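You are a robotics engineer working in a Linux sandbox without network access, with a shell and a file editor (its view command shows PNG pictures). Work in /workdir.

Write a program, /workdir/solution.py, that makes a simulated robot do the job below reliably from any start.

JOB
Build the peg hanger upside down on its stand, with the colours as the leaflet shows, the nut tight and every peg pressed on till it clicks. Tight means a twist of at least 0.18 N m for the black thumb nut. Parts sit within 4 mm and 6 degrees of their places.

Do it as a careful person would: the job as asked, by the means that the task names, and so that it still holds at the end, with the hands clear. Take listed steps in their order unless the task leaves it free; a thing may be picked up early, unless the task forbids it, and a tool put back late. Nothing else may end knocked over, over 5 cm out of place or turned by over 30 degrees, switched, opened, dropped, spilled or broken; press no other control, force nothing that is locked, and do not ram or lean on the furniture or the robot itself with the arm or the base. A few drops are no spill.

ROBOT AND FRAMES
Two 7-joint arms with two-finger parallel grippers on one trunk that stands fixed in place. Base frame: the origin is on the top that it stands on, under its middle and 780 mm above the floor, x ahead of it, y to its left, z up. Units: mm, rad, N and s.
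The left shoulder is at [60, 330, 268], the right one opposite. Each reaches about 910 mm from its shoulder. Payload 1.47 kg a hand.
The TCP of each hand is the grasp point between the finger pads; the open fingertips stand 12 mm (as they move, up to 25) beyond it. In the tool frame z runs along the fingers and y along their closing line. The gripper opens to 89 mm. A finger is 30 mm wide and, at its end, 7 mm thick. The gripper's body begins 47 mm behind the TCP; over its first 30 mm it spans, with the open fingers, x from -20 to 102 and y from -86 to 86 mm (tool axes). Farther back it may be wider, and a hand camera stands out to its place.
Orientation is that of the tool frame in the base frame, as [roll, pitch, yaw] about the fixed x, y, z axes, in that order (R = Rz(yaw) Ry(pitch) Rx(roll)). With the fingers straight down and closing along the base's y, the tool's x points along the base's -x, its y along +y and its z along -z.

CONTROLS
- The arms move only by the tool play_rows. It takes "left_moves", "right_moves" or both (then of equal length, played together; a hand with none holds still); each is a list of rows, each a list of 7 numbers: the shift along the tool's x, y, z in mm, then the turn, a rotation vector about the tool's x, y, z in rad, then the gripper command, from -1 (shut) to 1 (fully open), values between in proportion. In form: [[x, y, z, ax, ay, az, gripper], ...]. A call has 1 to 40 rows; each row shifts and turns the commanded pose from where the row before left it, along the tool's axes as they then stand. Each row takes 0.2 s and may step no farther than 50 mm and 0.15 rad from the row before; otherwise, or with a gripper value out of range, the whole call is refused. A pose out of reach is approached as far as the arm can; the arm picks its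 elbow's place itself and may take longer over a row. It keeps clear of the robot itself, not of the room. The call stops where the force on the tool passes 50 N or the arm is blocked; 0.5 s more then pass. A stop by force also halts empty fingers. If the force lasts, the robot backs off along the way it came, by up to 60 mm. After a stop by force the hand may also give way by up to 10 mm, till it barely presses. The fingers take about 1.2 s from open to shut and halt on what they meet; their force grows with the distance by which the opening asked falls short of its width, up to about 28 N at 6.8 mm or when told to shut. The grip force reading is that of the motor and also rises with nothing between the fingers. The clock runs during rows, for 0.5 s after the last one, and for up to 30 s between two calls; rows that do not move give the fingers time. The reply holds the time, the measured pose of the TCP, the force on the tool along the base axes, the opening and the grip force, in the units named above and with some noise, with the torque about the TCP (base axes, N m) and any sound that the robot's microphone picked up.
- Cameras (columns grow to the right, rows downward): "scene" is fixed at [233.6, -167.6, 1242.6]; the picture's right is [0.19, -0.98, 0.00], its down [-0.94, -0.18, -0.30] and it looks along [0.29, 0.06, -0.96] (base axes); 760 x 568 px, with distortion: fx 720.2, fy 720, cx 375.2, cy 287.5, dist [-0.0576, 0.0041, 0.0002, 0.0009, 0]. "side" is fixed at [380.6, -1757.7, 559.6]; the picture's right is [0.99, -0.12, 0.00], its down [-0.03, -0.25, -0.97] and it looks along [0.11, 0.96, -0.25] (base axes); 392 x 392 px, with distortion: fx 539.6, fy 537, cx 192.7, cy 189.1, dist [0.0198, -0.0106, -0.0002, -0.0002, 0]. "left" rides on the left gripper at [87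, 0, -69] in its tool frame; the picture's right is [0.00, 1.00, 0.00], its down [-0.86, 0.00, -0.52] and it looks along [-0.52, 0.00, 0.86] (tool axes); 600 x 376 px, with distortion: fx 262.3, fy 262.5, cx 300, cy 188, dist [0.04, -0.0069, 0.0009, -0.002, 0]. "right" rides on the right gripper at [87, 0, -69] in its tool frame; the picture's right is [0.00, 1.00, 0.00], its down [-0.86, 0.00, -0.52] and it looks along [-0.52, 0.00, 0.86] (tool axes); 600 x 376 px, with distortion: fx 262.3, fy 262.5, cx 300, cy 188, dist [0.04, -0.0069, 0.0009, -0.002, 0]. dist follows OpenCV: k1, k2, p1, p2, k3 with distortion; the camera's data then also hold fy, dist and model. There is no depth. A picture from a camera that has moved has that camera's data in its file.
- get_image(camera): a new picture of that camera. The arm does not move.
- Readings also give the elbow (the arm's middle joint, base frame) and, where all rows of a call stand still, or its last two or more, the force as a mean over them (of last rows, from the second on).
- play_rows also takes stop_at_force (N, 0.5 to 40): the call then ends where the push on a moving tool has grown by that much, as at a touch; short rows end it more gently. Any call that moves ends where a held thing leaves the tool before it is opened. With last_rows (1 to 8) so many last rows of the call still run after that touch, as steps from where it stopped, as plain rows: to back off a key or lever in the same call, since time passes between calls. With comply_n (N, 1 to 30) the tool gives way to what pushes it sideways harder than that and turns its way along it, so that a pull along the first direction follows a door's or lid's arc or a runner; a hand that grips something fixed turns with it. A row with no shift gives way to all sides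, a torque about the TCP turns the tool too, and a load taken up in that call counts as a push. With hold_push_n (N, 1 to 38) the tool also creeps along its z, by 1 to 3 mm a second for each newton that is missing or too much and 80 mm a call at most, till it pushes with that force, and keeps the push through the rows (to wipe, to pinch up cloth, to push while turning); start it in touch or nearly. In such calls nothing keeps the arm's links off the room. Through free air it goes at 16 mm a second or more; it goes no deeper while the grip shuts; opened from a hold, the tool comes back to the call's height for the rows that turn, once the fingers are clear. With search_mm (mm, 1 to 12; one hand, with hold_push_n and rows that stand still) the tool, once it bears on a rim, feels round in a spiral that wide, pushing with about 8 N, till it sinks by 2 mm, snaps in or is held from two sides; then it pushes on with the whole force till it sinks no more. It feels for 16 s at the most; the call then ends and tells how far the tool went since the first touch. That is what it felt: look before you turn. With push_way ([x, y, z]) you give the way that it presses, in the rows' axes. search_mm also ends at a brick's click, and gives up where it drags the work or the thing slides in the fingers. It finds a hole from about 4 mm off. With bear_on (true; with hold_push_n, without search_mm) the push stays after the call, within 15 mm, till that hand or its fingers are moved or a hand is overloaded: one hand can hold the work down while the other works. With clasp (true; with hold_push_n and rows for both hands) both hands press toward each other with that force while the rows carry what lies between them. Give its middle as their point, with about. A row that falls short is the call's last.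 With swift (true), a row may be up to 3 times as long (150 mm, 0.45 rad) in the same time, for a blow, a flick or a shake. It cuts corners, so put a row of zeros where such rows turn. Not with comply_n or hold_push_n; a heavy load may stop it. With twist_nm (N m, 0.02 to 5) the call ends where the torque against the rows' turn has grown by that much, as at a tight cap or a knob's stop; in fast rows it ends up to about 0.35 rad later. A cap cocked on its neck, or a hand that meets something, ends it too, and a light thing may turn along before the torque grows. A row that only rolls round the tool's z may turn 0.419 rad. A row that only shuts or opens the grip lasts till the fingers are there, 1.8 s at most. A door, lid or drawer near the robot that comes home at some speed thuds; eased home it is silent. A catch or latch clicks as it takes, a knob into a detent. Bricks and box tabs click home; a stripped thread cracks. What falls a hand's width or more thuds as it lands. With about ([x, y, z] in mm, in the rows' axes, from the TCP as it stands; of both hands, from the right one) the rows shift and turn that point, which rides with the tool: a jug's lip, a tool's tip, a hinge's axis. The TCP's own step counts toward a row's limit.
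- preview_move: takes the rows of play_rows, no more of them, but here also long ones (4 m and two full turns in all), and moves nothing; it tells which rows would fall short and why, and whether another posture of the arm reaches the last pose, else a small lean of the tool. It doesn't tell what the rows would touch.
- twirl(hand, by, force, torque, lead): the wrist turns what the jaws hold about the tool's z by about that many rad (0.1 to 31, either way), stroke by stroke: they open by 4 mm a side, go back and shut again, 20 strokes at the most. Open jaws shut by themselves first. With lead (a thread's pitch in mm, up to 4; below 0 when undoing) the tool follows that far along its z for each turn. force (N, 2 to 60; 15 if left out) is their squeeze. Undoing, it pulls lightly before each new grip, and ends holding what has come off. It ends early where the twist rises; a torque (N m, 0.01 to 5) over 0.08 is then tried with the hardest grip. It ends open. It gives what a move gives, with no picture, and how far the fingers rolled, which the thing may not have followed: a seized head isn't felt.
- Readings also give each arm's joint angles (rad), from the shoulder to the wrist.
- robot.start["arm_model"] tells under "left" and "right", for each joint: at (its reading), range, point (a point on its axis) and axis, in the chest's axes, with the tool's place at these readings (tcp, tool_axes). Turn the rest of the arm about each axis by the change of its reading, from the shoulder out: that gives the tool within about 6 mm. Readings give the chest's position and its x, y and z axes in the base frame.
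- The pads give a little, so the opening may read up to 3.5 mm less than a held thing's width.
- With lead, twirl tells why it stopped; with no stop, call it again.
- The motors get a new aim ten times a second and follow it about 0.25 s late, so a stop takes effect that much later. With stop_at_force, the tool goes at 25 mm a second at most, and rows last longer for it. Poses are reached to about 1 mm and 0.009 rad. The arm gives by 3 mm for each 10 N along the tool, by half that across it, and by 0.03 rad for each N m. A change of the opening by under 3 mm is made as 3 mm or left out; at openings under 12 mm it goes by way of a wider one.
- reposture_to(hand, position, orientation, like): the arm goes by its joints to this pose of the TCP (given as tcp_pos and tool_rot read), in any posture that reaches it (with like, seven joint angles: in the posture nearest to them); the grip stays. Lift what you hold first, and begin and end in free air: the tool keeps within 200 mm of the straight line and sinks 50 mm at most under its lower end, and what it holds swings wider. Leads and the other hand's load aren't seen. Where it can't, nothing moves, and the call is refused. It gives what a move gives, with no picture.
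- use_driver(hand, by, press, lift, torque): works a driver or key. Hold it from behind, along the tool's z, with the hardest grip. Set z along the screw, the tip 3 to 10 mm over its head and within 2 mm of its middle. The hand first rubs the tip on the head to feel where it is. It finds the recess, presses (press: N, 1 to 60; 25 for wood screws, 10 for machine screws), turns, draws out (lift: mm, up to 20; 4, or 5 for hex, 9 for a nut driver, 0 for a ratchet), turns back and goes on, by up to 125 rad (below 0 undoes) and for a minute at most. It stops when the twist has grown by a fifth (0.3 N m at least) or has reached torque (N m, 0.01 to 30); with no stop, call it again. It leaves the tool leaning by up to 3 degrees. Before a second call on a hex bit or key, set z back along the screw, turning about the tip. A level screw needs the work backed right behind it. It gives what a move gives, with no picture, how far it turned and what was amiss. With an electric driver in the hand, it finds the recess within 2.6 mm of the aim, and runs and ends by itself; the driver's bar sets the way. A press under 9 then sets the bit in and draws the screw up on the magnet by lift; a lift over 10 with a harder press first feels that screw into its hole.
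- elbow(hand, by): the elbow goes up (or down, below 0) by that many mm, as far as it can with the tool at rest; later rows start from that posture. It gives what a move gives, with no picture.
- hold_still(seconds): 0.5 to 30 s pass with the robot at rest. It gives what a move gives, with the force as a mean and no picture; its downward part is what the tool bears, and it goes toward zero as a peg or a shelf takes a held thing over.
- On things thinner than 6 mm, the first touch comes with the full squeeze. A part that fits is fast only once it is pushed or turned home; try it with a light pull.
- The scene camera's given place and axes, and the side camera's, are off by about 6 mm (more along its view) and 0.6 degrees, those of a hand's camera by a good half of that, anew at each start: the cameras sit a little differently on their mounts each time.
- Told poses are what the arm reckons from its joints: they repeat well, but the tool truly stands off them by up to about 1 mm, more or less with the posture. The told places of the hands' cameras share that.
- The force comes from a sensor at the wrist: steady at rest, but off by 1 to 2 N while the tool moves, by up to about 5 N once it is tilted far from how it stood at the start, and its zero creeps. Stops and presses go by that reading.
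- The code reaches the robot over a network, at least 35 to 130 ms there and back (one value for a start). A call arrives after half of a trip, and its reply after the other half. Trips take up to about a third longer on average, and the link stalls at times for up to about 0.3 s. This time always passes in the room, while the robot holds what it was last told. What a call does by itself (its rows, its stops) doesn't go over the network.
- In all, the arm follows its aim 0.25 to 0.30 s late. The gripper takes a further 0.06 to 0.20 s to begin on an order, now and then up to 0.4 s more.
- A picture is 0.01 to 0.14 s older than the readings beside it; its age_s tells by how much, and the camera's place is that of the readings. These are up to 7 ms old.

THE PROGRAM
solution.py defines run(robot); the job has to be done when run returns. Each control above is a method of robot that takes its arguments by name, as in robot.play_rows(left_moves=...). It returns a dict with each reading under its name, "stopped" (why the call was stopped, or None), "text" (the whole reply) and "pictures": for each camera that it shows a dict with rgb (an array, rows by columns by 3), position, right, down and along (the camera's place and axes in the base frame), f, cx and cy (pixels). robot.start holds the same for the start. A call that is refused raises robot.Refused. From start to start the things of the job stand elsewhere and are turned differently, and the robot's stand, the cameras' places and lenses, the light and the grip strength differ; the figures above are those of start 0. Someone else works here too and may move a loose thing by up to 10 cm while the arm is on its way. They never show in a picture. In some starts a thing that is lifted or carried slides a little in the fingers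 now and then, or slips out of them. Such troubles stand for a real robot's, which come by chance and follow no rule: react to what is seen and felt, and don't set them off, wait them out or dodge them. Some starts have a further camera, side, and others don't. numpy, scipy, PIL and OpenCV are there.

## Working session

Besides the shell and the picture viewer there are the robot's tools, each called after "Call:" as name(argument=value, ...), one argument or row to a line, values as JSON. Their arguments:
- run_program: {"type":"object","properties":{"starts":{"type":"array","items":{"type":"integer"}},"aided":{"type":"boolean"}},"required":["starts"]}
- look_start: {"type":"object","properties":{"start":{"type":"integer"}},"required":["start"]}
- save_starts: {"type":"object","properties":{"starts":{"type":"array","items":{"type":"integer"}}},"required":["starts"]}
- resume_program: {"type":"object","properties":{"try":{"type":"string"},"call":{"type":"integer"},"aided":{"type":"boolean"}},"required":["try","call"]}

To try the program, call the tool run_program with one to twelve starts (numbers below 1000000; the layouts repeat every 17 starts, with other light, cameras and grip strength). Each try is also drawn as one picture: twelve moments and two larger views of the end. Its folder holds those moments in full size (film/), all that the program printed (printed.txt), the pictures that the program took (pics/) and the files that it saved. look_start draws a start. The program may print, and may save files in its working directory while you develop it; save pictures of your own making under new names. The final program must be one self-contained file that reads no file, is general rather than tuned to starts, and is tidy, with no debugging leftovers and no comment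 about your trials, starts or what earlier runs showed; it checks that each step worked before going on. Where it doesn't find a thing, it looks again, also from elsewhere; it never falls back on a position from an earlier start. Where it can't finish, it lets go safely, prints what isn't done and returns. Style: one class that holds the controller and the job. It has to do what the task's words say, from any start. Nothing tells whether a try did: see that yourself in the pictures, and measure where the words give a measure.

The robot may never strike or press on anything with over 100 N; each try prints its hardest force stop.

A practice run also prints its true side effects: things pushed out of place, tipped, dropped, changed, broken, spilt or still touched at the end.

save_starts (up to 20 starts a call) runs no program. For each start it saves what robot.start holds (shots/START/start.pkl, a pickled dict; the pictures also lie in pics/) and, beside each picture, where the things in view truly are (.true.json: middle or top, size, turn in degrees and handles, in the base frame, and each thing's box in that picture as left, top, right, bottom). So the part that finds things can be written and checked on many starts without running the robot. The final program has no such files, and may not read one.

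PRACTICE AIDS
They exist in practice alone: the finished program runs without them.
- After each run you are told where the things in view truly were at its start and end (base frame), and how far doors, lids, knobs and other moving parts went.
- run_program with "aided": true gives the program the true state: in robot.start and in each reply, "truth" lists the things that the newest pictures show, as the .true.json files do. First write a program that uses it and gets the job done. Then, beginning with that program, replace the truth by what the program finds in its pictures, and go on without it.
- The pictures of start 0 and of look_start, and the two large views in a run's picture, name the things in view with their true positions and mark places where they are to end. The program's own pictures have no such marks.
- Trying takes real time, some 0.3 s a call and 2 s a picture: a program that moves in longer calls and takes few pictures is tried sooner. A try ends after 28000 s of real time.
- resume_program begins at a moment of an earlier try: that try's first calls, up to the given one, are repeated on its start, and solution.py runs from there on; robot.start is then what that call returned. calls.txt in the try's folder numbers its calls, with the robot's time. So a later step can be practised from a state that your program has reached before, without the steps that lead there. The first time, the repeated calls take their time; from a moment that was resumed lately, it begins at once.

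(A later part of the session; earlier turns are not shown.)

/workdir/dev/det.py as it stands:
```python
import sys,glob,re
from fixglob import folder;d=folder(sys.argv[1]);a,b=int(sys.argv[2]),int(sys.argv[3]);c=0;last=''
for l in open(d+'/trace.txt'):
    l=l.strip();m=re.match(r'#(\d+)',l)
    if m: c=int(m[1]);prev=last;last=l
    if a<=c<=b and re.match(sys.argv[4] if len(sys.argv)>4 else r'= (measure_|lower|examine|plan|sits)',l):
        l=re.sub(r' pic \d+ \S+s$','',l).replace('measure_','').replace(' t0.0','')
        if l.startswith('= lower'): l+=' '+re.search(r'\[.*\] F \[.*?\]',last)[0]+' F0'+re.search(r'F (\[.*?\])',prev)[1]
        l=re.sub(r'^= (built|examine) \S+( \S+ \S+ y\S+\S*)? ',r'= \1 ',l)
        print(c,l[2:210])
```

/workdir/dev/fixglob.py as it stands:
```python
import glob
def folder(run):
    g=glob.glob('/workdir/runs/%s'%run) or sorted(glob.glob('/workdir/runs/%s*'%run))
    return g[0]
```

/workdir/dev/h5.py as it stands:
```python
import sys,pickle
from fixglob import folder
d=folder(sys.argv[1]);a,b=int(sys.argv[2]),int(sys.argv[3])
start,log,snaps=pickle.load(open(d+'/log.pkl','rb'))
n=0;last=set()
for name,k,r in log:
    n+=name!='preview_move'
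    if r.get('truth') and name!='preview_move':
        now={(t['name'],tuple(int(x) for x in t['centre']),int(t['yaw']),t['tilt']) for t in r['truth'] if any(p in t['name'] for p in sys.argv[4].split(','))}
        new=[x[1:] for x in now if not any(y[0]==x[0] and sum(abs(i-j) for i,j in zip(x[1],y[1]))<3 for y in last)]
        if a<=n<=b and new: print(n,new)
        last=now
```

```bash
cd /workdir/dev; python sm.py 031_start115 031_start116 031_start254 | cut -c1-1500; echo; python det.py 031_start116 84 131 '.' | cut -c1-260
```

```text
== 031_start115 Stopped: the nut part could not be picked up. / Not done: 1 x nut not mounted, 1 x red not mounted, 4 x yellow not mounted, 4 x blue not mounted, nut not tight, arms not lined up. / calls 218 pics 53 time 527.8 cpu 58
~ ~ ~ at stand [ 1.05 -0.16  1.99] | arm@53: L4 f3 | arm@80: L3 f2 | arm@107: g(c34,p-10) L-1 | arm@133: g(c33,p0) PICKFAIL g(c40,p-0) nohub L-0 | disc@161: L-1 | nut@186: PICKFAIL NG NG ~ g(c36,p13) PICKFAIL ~ NG NG ~ NG NG SLIDE_OUT@195 ~ ~ PICKFAIL HUNT@197 NG NG ~ NG NG SLIDE_OUT@200 ~ PICKFAIL HUNT@201 NG NG ~ NG NG SLIDE_OUT@204 ~ PICKFAIL HUNT@205 NG NG ~ NG NG SLIDE_OUT@208 ~ PICKFAIL HUNT@209 NG NG ~ NG NG SLIDE_OUT@212 ~ PICKFAIL HUNT@213 NG NG ~ NG NG SLIDE_OUT@216 ~ PICKFAIL ~
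~ ~ ~ at stand [0.57 0.82 1.66] | arm@54: L-0 | arm@81: BAD[#95 mething outside); the commanded pose is now the measured one] STOP[#95  the arm was blocked (forearm on something ou] L52 BAD[#96 t press of base, trunk or arm so far: 53 N | stops so far: 1] BAD[#99  arm was blocked; the commanded pose is now the measured one] STOP[#99  the arm was blocked; the commanded pose is n] L49 BAD[#100 t press of base, trunk or arm so far: 53 N | stops so far: 2] BAD[#103  arm was blocked; the commanded pose is now the measured one] STOP[#103  the arm was blocked; the commanded pose is n] L49 BAD[#104 t press of base, trunk or arm so far: 53 N | stops so far: 3] BAD[#107 mething outside); the commanded pose is now the measured one] STOP[#107  the arm was blocked (forearm on something ou] L51 BAD[#108 t press of base, trunk or arm so far: 53 N | stops so far: 4] BAD[#111  arm was blocked; the commanded pose is now the measured one] STOP[#111  the arm was blocked; the commanded pose is n] L48 BAD[#112 t press of base, trunk or arm so far: 53 N | stops so far: 5] BAD[#115 mething outside); the commanded pose is now the measured one] STOP[#115  the arm was blocked (forearm on something ou] L50 BAD[#116 t press of base, trunk or arm so far: 54 N | stops so far: 6] BAD[#119 mething outside); the commanded pose is now the measured one] STOP[#119  the arm was blocked (forearm on something ou] L51 BAD[#120 t press of base, trunk or arm so far: 54 N | stops so far: 7] BAD[#123 mething outside); t
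== 031_start254 The yellow part slipped out of the fingers. / The yellow part slipped out of the fingers. / Stopped: the yellow part could not be picked up. / Not done: 2 x yellow not mounted, 4 x blue not mounted, arms not lined up. / calls 435 pics 98 time 1103.0 cpu 119
~ ~ ~ at stand [ 0.13 -1.4   2.76] | arm@54: PICKFAIL L-0 | arm@92: L4 f5 | arm@118: g(c34,p-10) L7 f7 | arm@144: NG g(c133,pt90) PICKFAIL g(c34,p-10) L4 f5 | disc@173: L22 f22 | nut@198: L-1 | straight@222: [ 0.8 -1.1 -0.9 0.4] -[0.4 0.2] [ 0.9 0.1 -0.9 0.4] -[0.5 0.5] T true-1 -2 -3 -2 h[-1.0] | tighten@235: twistTrue | red@265: ~ L1 snap22 | yellow@296: L0 snap22 | yellow@326: L1 snap19 | yellow@356: thud-0 STOP[#367  the held thing left the tool; the commanded ] TRAVELFAIL HUNT@367 thud0 STOP[#380  the held thing left the tool; the commanded ] TRAVELFAIL HUNT@380 NG NG ~ NG NG SLIDE_OUT@387 ~ PICKFAIL HUNT@388 NG NG ~ NG NG SLIDE_OUT@393 ~ PICKFAIL HUNT@394 NG NG ~ NG NG SLIDE_OUT@401 ~ PICKFAIL HUNT@402 NG NG ~ NG NG SLIDE_OUT@407 ~ PICKFAIL HUNT@408 NG NG ~ NG NG SLIDE_OUT@413 ~ PICKFAIL HUNT@414 NG NG ~ NG NG SLIDE_OUT@419 ~ PICKFAIL HUNT@420 NG NG ~ NG NG SLIDE_OUT@425 ~ PICKFAIL HUNT@426 NG NG ~ g(c30,p-1) PICKFAIL ~

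84 4 play_ t186 r [270.8, -350.5, 88.8] F [0.4, 0.3, 0.3] w 28.1 j -0.0 -0.2 -0.5 2.7 0.4 1.2 -2.7
84 travel T(271.3 -350.3 89.0 y114.1 p40 r0) -> True 
84 examine -> armP(258.2 -322.6 8.1 y-65.9)s1.04 TRUE [259.0, -322.0, 19.0] y-66.0 t0 d[0.8 0.6 0.9]
86 6 play_ t188 r [268.1, -344.7, 81.2] F [0.2, 0.0, 0.2] w 28.1 j -0.0 -0.2 -0.5 2.7 0.4 1.2 -2.7
87 7 play_ t190 r [258.5, -323.3, 52.9] F [0.2, 0.2, 0.1] w 28.1 j 0.0 -0.1 -0.5 2.8 0.5 1.0 -2.8
88 8 play_ t192 r [254.1, -311.9, 38.9] F [0.3, 0.2, 0.0] w 28.1 j 0.0 -0.1 -0.4 2.8 0.5 1.0 -2.8
89 9 play_ t193 r [254.0, -311.9, 38.8] F [0.4, 0.2, 0.0] w 14.0 j 0.0 -0.1 -0.4 2.8 0.5 1.0 -2.8
89 grip_confirmed -> True fit(T(-28.4 -0.3 16.4 y180.0 p-41 r-0) 0.97 n65)
91 1 play_ t195 r [253.5, -312.2, 51.4] F [0.3, 0.2, -0.2] w 14.0 j 0.0 -0.1 -0.4 2.8 0.5 1.0 -2.8
92 2 play_ t197 r [268.3, -343.5, 91.7] F [0.3, 0.4, -0.2] w 14.0 j -0.0 -0.2 -0.5 2.7 0.4 1.2 -2.7
92 pick -> True 
92 fetch -> None 
92 insert [seatP(410.6 -38.5 88.8 y179.8)] call 92
93 3 play_ t201 r [383.1, -37.3, 184.8] F [0.0, 0.3, -0.7] w 14.0 j 0.5 0.2 0.7 2.3 2.0 -0.9 -1.1
93 travel T(383.4 -38.4 184.3 y-0.2 p40 r0) -> True 
93 grip . -> None 0.87 n59 0.85 n58 slid [ 0.6 -0.  -0.8] now P(371.6 -37.2 154.1 y179.8 t0.2)TRUE [372.0, -37.0, 165.0] y180.0 t0 d[0.4 0.2 0.9]
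93 hub [.] -> True fit(P(491.2 -39.0 88.8 y89.8) 0.86 n51) fit(P(491.1 -39.1 88.8 y89.4) 0.80 n85)
95 5 play_ t204 r [403.2, -30.7, 171.2] F [-0.1, 0.0, -0.2] w 14.0 j 0.5 0.3 0.7 2.2 1.9 -0.9 -1.0 the right forearm leant on something, up to 55 N | hardest press of base, trunk or arm so far: 53 N | stops so f
95 lower P(411.1 -38.2 88.8 y179.4) -> 51.75  [403.2, -30.7, 171.2] F [-0.1, 0.0, -0.2] F0[0.0, 0.3, -0.7]
96 6 play_ t205 r [402.4, -30.1, 175.6] F [0.0, 0.2, -0.4] w 14.0 j 0.5 0.3 0.7 2.2 1.9 -0.9 -1.0 the right forearm leant on something, up to 11 N | hardest press of base, trunk or arm so far: 53 N | stops so fa
97 7 play_ t206 r [383.6, -38.1, 184.2] F [0.1, 0.2, -0.6] w 14.0 j 0.5 0.2 0.7 2.2 2.0 -0.9 -1.1 hardest press of base, trunk or arm so far: 53 N | stops so far: 1
97 grip . -> None 0.81 n56 0.81 n56 slid [ 0.2 -0.  -0.2] now P(372.0 -38.1 153.5 y179.6 t0.2)TRUE [372.0, -38.0, 164.0] y180.0 t0 d[-0.   0.1  0.5]
97 hub [.] -> True fit(P(491.4 -38.9 88.8 y89.4) 0.88 n52) fit(P(491.2 -38.9 88.8 y89.7) 0.77 n82)
99 9 play_ t208 r [400.5, -36.9, 168.3] F [0.0, 0.3, -0.3] w 14.0 j 0.5 0.3 0.7 2.2 1.9 -0.9 -1.0 the right forearm leant on something, up to 29 N | hardest press of base, trunk or arm so far: 53 N | stops so fa
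99 lower P(411.2 -39.3 88.8 y179.7) -> 48.85  [400.5, -36.9, 168.3] F [0.0, 0.3, -0.3] F0[0.1, 0.2, -0.6]
100 00 play_ t209 r [400.6, -37.2, 173.5] F [0.1, 0.5, -0.4] w 14.0 j 0.5 0.2 0.7 2.2 1.9 -0.9 -1.0 the right forearm leant on something, up to 4 N | hardest press of base, trunk or arm so far: 53 N | stops so fa
101 01 play_ t210 r [383.8, -38.1, 184.2] F [0.1, 0.3, -0.3] w 14.0 j 0.5 0.2 0.7 2.2 2.0 -0.9 -1.1 hardest press of base, trunk or arm so far: 53 N | stops so far: 2
101 grip . -> None 0.81 n56 0.81 n56 slid [ 0.2 -0.  -0.2] now P(372.3 -38.0 153.5 y179.7)TRUE [372.0, -38.0, 164.0] y180.0 t0 d[-0.3  0.   0.5]
101 hub [.] -> True fit(P(491.2 -38.8 88.8 y89.7) 0.87 n52) fit(P(490.9 -38.9 88.8 y89.8) 0.78 n85)
103 03 play_ t212 r [399.1, -35.9, 168.4] F [0.1, 0.3, -0.3] w 14.0 j 0.5 0.3 0.7 2.2 1.9 -0.9 -1.0 the right forearm leant on something, up to 22 N | hardest press of base, trunk or arm so far: 53 N | stops so f
103 lower P(410.9 -37.8 88.8 y179.8) -> 48.95  [399.1, -35.9, 168.4] F [0.1, 0.3, -0.3] F0[0.1, 0.3, -0.3]
104 04 play_ t213 r [398.6, -35.6, 174.0] F [0.0, 0.2, -0.5] w 14.0 j 0.5 0.2 0.7 2.2 1.9 -0.9 -1.0 the right forearm leant on something, up to 5 N | hardest press of base, trunk or arm so far: 53 N | stops so fa
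105 05 play_ t214 r [384.2, -38.5, 184.0] F [0.1, 0.3, -0.3] w 14.0 j 0.5 0.2 0.7 2.3 2.0 -0.9 -1.1 hardest press of base, trunk or arm so far: 53 N | stops so far: 3
105 grip . -> None 0.77 n54 0.77 n54 slid [ 0.1 -0.  -0.1] now P(372.7 -38.4 153.3 y179.8 t0.2)TRUE [373.0, -38.0, 164.0] y180.0 t0 d[0.3 0.4 0.7]
105 hub [.] -> True fit(P(491.2 -38.6 88.8 y89.8) 0.88 n53) fit(P(491.0 -38.7 88.8 y89.8) 0.79 n84)
107 07 play_ t216 r [399.8, -30.9, 170.5] F [0.0, 0.2, -0.3] w 14.0 j 0.5 0.2 0.7 2.3 1.9 -0.8 -1.0 the right forearm leant on something, up to 53 N | hardest press of base, trunk or arm so far: 53 N | stops so f
107 lower P(409.8 -38.5 88.8 y179.8) -> 51.05  [399.8, -30.9, 170.5] F [0.0, 0.2, -0.3] F0[0.1, 0.3, -0.3]
108 08 play_ t218 r [400.0, -31.1, 174.6] F [0.1, 0.4, -0.4] w 14.0 j 0.5 0.2 0.7 2.2 1.9 -0.8 -1.0 the right forearm leant on something, up to 14 N | hardest press of base, trunk or arm so far: 53 N | stops so f
109 09 play_ t219 r [383.6, -38.8, 184.7] F [0.1, 0.4, -0.2] w 14.0 j 0.5 0.2 0.7 2.3 2.0 -0.9 -1.1 hardest press of base, trunk or arm so far: 53 N | stops so far: 4
109 grip . -> None 0.80 n55 0.79 n55 slid [ 0.1 -0.  -0.1] now P(372.0 -38.8 154.0 y179.9 t0.1)TRUE [372.0, -39.0, 165.0] y180.0 t0 d[-0.  -0.2  1. ]
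109 hub [.] -> True fit(P(491.3 -38.7 88.8 y89.8) 0.90 n54) fit(P(491.1 -38.7 88.8 y89.6) 0.78 n83)
111 11 play_ t221 r [403.5, -36.4, 167.2] F [0.3, 0.7, -0.3] w 14.0 j 0.5 0.3 0.7 2.2 1.9 -0.9 -1.0 the right forearm leant on something, up to 25 N | hardest press of base, trunk or arm so far: 53 N | stops so f
111 lower P(412.3 -38.2 88.8 y179.6) -> 47.75  [403.5, -36.4, 167.2] F [0.3, 0.7, -0.3] F0[0.1, 0.4, -0.2]
112 12 play_ t222 r [403.2, -36.7, 172.1] F [0.1, 0.4, -0.5] w 14.0 j 0.5 0.3 0.7 2.2 1.9 -0.9 -1.0 the right forearm leant on something, up to 6 N | hardest press of base, trunk or arm so far: 53 N | stops so fa
113 13 play_ t223 r [384.0, -37.6, 183.9] F [0.2, 0.4, -0.3] w 14.0 j 0.5 0.2 0.7 2.2 2.0 -0.9 -1.1 hardest press of base, trunk or arm so far: 53 N | stops so far: 5
113 grip . -> None 0.81 n56 0.79 n55 slid [ 0.2 -0.  -0.2] now P(372.4 -37.5 153.2 y179.5 t0.1)TRUE [373.0, -37.0, 164.0] y179.0 t0 d[0.6 0.5 0.8]
113 hub [.] -> True fit(P(491.1 -38.5 88.8 y89.6) 0.93 n55) fit(P(490.9 -38.6 88.8 y89.7) 0.79 n84)
115 15 play_ t226 r [402.1, -31.7, 169.9] F [-0.1, -0.1, -0.8] w 14.0 j 0.5 0.3 0.7 2.2 1.9 -0.9 -1.0 the right forearm leant on something, up to 55 N | hardest press of base, trunk or arm so far: 54 N | stops so
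115 lower P(410.9 -39.9 88.8 y179.7) -> 50.45  [402.1, -31.7, 169.9] F [-0.1, -0.1, -0.8] F0[0.2, 0.4, -0.3]
116 16 play_ t227 r [402.5, -31.1, 174.9] F [0.1, 0.2, -0.3] w 14.0 j 0.5 0.3 0.7 2.2 1.9 -0.9 -1.0 the right forearm leant on something, up to 6 N | hardest press of base, trunk or arm so far: 54 N | stops so fa
117 17 play_ t228 r [383.5, -38.4, 183.9] F [0.1, 0.4, -0.3] w 14.0 j 0.5 0.2 0.7 2.2 2.0 -0.9 -1.1 hardest press of base, trunk or arm so far: 54 N | stops so far: 6
117 grip . -> None 0.77 n54 0.77 n54 slid [ 0.  -0.   0.1] now P(371.9 -38.4 153.2 y179.5 t0.3)TRUE [372.0, -38.0, 164.0] y180.0 t0 d[0.1 0.4 0.8]
117 hub [.] -> True fit(P(491.1 -38.8 88.8 y89.7) 0.92 n55) fit(P(490.9 -38.9 88.8 y89.6) 0.77 n82)
119 19 play_ t230 r [401.9, -27.1, 170.4] F [0.0, 0.3, -0.3] w 14.0 j 0.5 0.3 0.7 2.2 1.9 -0.9 -1.0 the right forearm leant on something, up to 52 N | hardest press of base, trunk or arm so far: 54 N | stops so f
119 lower P(410.9 -36.6 88.8 y179.6) -> 50.95  [401.9, -27.1, 170.4] F [0.0, 0.3, -0.3] F0[0.1, 0.4, -0.3]
120 20 play_ t231 r [402.2, -28.1, 174.5] F [0.1, 0.4, -0.3] w 14.0 j 0.5 0.3 0.7 2.2 1.9 -0.9 -1.0 the right forearm leant on something, up to 5 N | hardest press of base, trunk or arm so far: 54 N | stops so fa
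121 21 play_ t233 r [383.0, -38.1, 184.6] F [0.1, 0.4, -0.3] w 14.0 j 0.5 0.2 0.7 2.2 2.0 -0.9 -1.1 hardest press of base, trunk or arm so far: 54 N | stops so far: 7
121 grip . -> None 0.81 n56 0.81 n56 slid [ 0.2 -0.  -0.2] now P(371.4 -38.1 153.9 y179.8 t0.1)TRUE [371.0, -38.0, 165.0] y180.0 t0 d[-0.4  0.1  1.1]
121 hub [.] -> True fit(P(491.1 -38.7 88.8 y89.6) 0.88 n53) fit(P(490.9 -38.7 88.8 y89.7) 0.79 n85)
123 23 play_ t234 r [397.5, -37.1, 168.7] F [-0.1, 0.3, -0.1] w 14.0 j 0.5 0.3 0.7 2.3 1.9 -0.9 -1.0 the right forearm leant on something, up to 21 N | hardest press of base, trunk or arm so far: 54 N | stops so 
123 lower P(408.5 -38.3 88.8 y179.7) -> 49.25  [397.5, -37.1, 168.7] F [-0.1, 0.3, -0.1] F0[0.1, 0.4, -0.3]
124 24 play_ t236 r [397.7, -38.2, 173.5] F [-0.1, 0.4, -0.3] w 14.0 j 0.5 0.2 0.7 2.2 1.9 -0.9 -1.0 the right forearm leant on something, up to 5 N | hardest press of base, trunk or arm so far: 54 N | stops so f
125 25 play_ t237 r [383.6, -38.0, 184.2] F [0.1, 0.4, -0.3] w 14.0 j 0.5 0.2 0.7 2.2 2.0 -0.9 -1.1 hardest press of base, trunk or arm so far: 54 N | stops so far: 8
125 grip . -> None 0.79 n55 0.80 n56 slid [ 0.2  0.  -0.1] now P(372.0 -38.0 153.5 y179.8 t0.1)TRUE [372.0, -38.0, 164.0] y180.0 t0 d[-0.  -0.   0.5]
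125 hub [.] -> True fit(P(491.1 -38.7 88.8 y89.7) 0.87 n52) fit(P(490.9 -38.8 88.8 y89.7) 0.81 n87)
127 27 play_ t239 r [402.0, -34.6, 167.6] F [0.2, 0.3, -0.3] w 14.0 j 0.5 0.3 0.7 2.2 1.9 -0.9 -1.0 the right forearm leant on something, up to 25 N | hardest press of base, trunk or arm so far: 54 N | stops so f
127 lower P(413.3 -38.4 88.8 y179.7) -> 48.15  [402.0, -34.6, 167.6] F [0.2, 0.3, -0.3] F0[0.1, 0.4, -0.3]
128 28 play_ t240 r [401.9, -34.8, 172.4] F [0.0, 0.4, -0.2] w 14.0 j 0.5 0.3 0.7 2.2 1.9 -0.9 -1.0 hardest press of base, trunk or arm so far: 54 N | stops so far: 9
128 insert -> None 
128 put_aside call 128
128 ease_arm call 128
129 29 play_ t242 r [402.3, -35.1, 379.4] F [0.0, 0.3, -0.5] w 14.0 j 0.3 0.1 0.8 1.7 2.4 -1.2 -1.8 hardest press of base, trunk or arm so far: 54 N | stops so far: 9
129 put_aside call 129
129 ease_arm call 129
130 30 play_ t244 r [402.3, -35.1, 379.4] F [0.0, 0.3, -0.3] w 14.0 j 0.3 0.1 0.8 1.7 2.4 -1.2 -1.8 hardest press of base, trunk or arm so far: 54 N | stops so far: 9
```

```bash
cd /workdir/dev; grep -h "repos" ../runs/0[23]*/trace.txt | wc -l; grep -h -B1 "repos" ../runs/0[23]*/trace.txt | cut -c1-130 | head -12; python det.py 031_start115 186 201 '[=<>] (plan|examine|pick|find|hunt|slide|grip)' | cut -c1-230; echo;  python det.py 031_start254 356 435 '[=<>] (plan|examine|pick|find yellow|hunt|slide|grip)' | cut -c1-330 | awk 'NR<22 || NR>85'; python h5.py 031_start254 360 390 yellow | tail -8 | cut -c1-200
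```

```text
1
      #182 play_ t382 r [400.6, -219.0, 381.0] F [0.8, 0.0, 0.0] w 18.5 j -0.1 -0.9 0.1 2.6 0.8 1.0 -1.1 
      #183 repos t384 r [422.2, -213.0, 380.1] F [0.6, 0.3, 0.2] w 18.5 j 0.3 -0.3 0.0 1.9 0.0 1.5 0.0 
188 examine -> None 
188 find nut -> None nutP(599.9 -56.2 19.2 y46.4 t33.5)s0.73 TRUE [562.0, -232.0, 12.0] y-176.0 t25 d[ -39.1 -179.2  -12.7]
188 pick -> False 
188 pick nutP(599.9 -56.2 19.2 y46.4 t33.5)s0.73 [24] call 189
188 plan nutP(599.9 -56.2 19.2 y46.4 t33.5)s0.73 -> None 
188 plan nutP(599.9 -56.2 19.2 y46.4 t33.5)s0.73 -> None 
190 plan nutP(599.9 -56.2 19.2 y46.4 t33.5)s0.73 -> grasp(c36 o35 T(3.5 2.0 31.6 y-150.0 p13 r-0)) 
192 examine -> None 
192 find nut -> None nutP(493.2 -141.4 19.9 y-75.2 t42.4)s0.70 TRUE [562.0, -232.0, 12.0] y-176.0 t25 d[ 67.9 -86.3 -12.7]
192 pick -> False 
192 pick nutP(493.2 -141.4 19.9 y-75.2 t42.4)s0.70 [24] call 193
194 plan nutP(493.2 -141.4 19.9 y-75.2 t42.4)s0.70 -> None 
194 plan nutP(493.2 -141.4 19.9 y-75.2 t42.4)s0.70 -> None 
195 plan nutP(493.2 -141.4 19.9 y-75.2 t42.4)s0.70 -> None 
195 plan nutP(493.2 -141.4 19.9 y-75.2 t42.4)s0.70 -> None 
195 slide_out nutP(493.2 -141.4 19.9 y-75.2 t42.4)s0.70 call 195
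196 plan_slide nutP(493.2 -141.4 19.9 y-75.2 t42.4)s0.70 -> None 
197 plan_slide nutP(493.2 -141.4 19.9 y-75.2 t42.4)s0.70 -> None 
197 slide_out -> None 
197 pick -> False 
197 hunt nut T(540.3 400.1 407.6 y8.1 p0 r-0) call 197
198 find nut -> None nutP(610.3 -26.1 27.8 y-13.7 t92.1)s0.80 TRUE [562.0, -232.0, 12.0] y-176.0 t25 d[ -42.  -207.5  -15.5]
198 hunt -> None 
198 pick nutP(610.3 -26.1 27.8 y-13.7 t92.1)s0.80 [24] call 199
198 plan nutP(610.3 -26.1 27.8 y-13.7 t92.1)s0.80 -> None 
198 plan nutP(610.3 -26.1 27.8 y-13.7 t92.1)s0.80 -> None 
200 plan nutP(610.3 -26.1 27.8 y-13.7 t92.1)s0.80 -> None 
200 plan nutP(610.3 -26.1 27.8 y-13.7 t92.1)s0.80 -> None 
200 slide_out nutP(610.3 -26.1 27.8 y-13.7 t92.1)s0.80 call 200
200 plan_slide nutP(610.3 -26.1 27.8 y-13.7 t92.1)s0.80 -> None 
201 plan_slide nutP(610.3 -26.1 27.8 y-13.7 t92.1)s0.80 -> None 
201 slide_out -> None 
201 pick -> False 
201 hunt nut T(539.6 400.2 408.5 y8.8 p-0 r0) call 201

358 examine -> yellowP(731.3 73.6 8.0 y43.4)s1.06 TRUE [731.0, 74.0, 39.0] y44.0 t0 d[-0.3  0.4  1. ]
363 grip_confirmed -> True fit(T(-20.1 -0.0 55.8 y-0.0 p27 r0) 0.93 n13)
366 pick -> True 
367 hunt yellow T(634.8 -3.8 219.0 y-2.9 p29 r0) call 367
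368 find yellow -> None yellowP(664.1 12.7 8.0 y15.0)s1.06 TRUE [664.0, 13.0, 39.0] y12.0 t0 d[-0.1  0.3  1. ] yellowP(774.6 116.6 7.9 y42.8)s0.94 TRUE [774.0, 117.0, 39.0] y44.0 t0 d[-0.6  0.4  1.1]
368 hunt -> None 
368 pick yellowP(664.1 12.7 8.0 y15.0)s1.06 [16] call 369
368 plan yellowP(664.1 12.7 8.0 y15.0)s1.06 -> grasp(c0 o26 T(-0.0 -0.0 60.1 y0.0 p0 r-0)) 
371 examine -> yellowP(664.4 12.6 8.0 y15.4)s1.01 TRUE [664.0, 13.0, 39.0] y12.0 t0 d[-0.4  0.4  1. ]
376 grip_confirmed -> True fit(T(0.3 -0.4 62.8 y-0.0 p3 r0) 0.85 n22)
379 pick -> True 
380 hunt yellow T(614.3 -30.6 219.7 y-16.9 p1 r-1) call 380
382 find yellow -> None yellowP(773.1 114.8 8.0 y43.5)s1.06 TRUE [774.0, 117.0, 39.0] y44.0 t0 d[0.9 2.2 1. ]
385 find yellow -> None yellowP(774.2 115.6 8.0 y45.4)s1.00 TRUE [774.0, 117.0, 39.0] y44.0 t0 d[-0.2  1.4  1. ] yellowP(636.1 -25.0 13.9 y-15.2 t90.0)s0.97 TRUE [629.0, -52.0, 15.0] y-15.0 t91 d[0.8 2.  1.1]
385 hunt -> None 
385 pick yellowP(636.1 -25.0 13.9 y-15.2 t90.0)s0.97 [16] call 386
385 plan yellowP(636.1 -25.0 13.9 y-15.2 t90.0)s0.97 -> None 
385 plan yellowP(636.1 -25.0 13.9 y-15.2 t90.0)s0.97 -> None 
387 plan yellowP(636.1 -25.0 13.9 y-15.2 t90.0)s0.97 -> None 
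387 plan yellowP(636.1 -25.0 13.9 y-15.2 t90.0)s0.97 -> None 
387 slide_out yellowP(636.1 -25.0 13.9 y-15.2 t90.0)s0.97 call 387
417 hunt -> None 
417 pick yellowP(635.8 -29.0 8.1 y52.1)s0.98 [16] call 418
417 plan yellowP(635.8 -29.0 8.1 y52.1)s0.98 -> None 
417 plan yellowP(635.8 -29.0 8.1 y52.1)s0.98 -> None 
419 plan yellowP(635.8 -29.0 8.1 y52.1)s0.98 -> None 
419 plan yellowP(635.8 -29.0 8.1 y52.1)s0.98 -> None 
419 slide_out yellowP(635.8 -29.0 8.1 y52.1)s0.98 call 419
419 plan_slide yellowP(635.8 -29.0 8.1 y52.1)s0.98 -> None 
420 plan_slide yellowP(635.8 -29.0 8.1 y52.1)s0.98 -> None 
420 slide_out -> None 
420 pick -> False 
420 hunt yellow T(540.0 400.1 408.5 y8.5 p-0 r-0) call 420
421 find yellow -> None yellowP(774.6 115.6 7.9 y43.0)s1.04 TRUE [774.0, 117.0, 39.0] y44.0 t0 d[-0.6  1.4  1.1]
423 find yellow -> None yellowP(774.6 115.6 7.9 y43.0)s1.04 TRUE [774.0, 117.0, 39.0] y44.0 t0 d[-0.6  1.4  1.1] yellowP(636.4 -29.7 8.0 y52.8)s0.85 TRUE [629.0, -52.0, 15.0] y-15.0 t91 d[ -7.4 -22.3 -23. ]
423 hunt -> None 
423 pick yellowP(636.4 -29.7 8.0 y52.8)s0.85 [16] call 424
423 plan yellowP(636.4 -29.7 8.0 y52.8)s0.85 -> None 
423 plan yellowP(636.4 -29.7 8.0 y52.8)s0.85 -> None 
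425 plan yellowP(636.4 -29.7 8.0 y52.8)s0.85 -> None 
425 plan yellowP(636.4 -29.7 8.0 y52.8)s0.85 -> None 
425 slide_out yellowP(636.4 -29.7 8.0 y52.8)s0.85 call 425
425 plan_slide yellowP(636.4 -29.7 8.0 y52.8)s0.85 -> None 
426 plan_slide yellowP(636.4 -29.7 8.0 y52.8)s0.85 -> None 
426 slide_out -> None 
426 pick -> False 
426 hunt yellow T(539.8 400.2 407.7 y8.2 p-0 r-0) call 426
427 find yellow -> None yellowP(774.6 115.6 7.9 y43.0)s1.04 TRUE [774.0, 117.0, 39.0] y44.0 t0 d[-0.6  1.4  1.1]
429 find yellow -> None yellowP(774.6 115.6 7.9 y43.0)s1.04 TRUE [774.0, 117.0, 39.0] y44.0 t0 d[-0.6  1.4  1.1] yellowP(636.6 -25.0 12.3 y47.2 t4.4)s0.95 TRUE [629.0, -52.0, 15.0] y-15.0 t91 d[ -9.  -25.2 -27.2]
429 hunt -> None 
429 pick yellowP(636.6 -25.0 12.3 y47.2 t4.4)s0.95 [16] call 430
429 plan yellowP(636.6 -25.0 12.3 y47.2 t4.4)s0.95 -> None 
429 plan yellowP(636.6 -25.0 12.3 y47.2 t4.4)s0.95 -> None 
431 plan yellowP(636.6 -25.0 12.3 y47.2 t4.4)s0.95 -> grasp(c30 o19 T(7.2 -0.0 60.0 y0.0 p-1 r-0)) 
433 examine -> yellowP(633.9 -26.6 11.3 y69.3 t15.0)s0.76 TRUE [629.0, -52.0, 15.0] y-15.0 t91 d[-12.6 -24.7 -25.3]
433 examine -> None 
433 pick -> False 
365 [((732, 74, 50), 44, 0)]
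366 [((713, 58, 97), 44, 0)]
367 [((664, 13, 39), 12, 1)]
378 [((664, 13, 51), 16, 1)]
379 [((664, 14, 104), 16, 0)]
380 [((629, -52, 15), -15, 91)]
```

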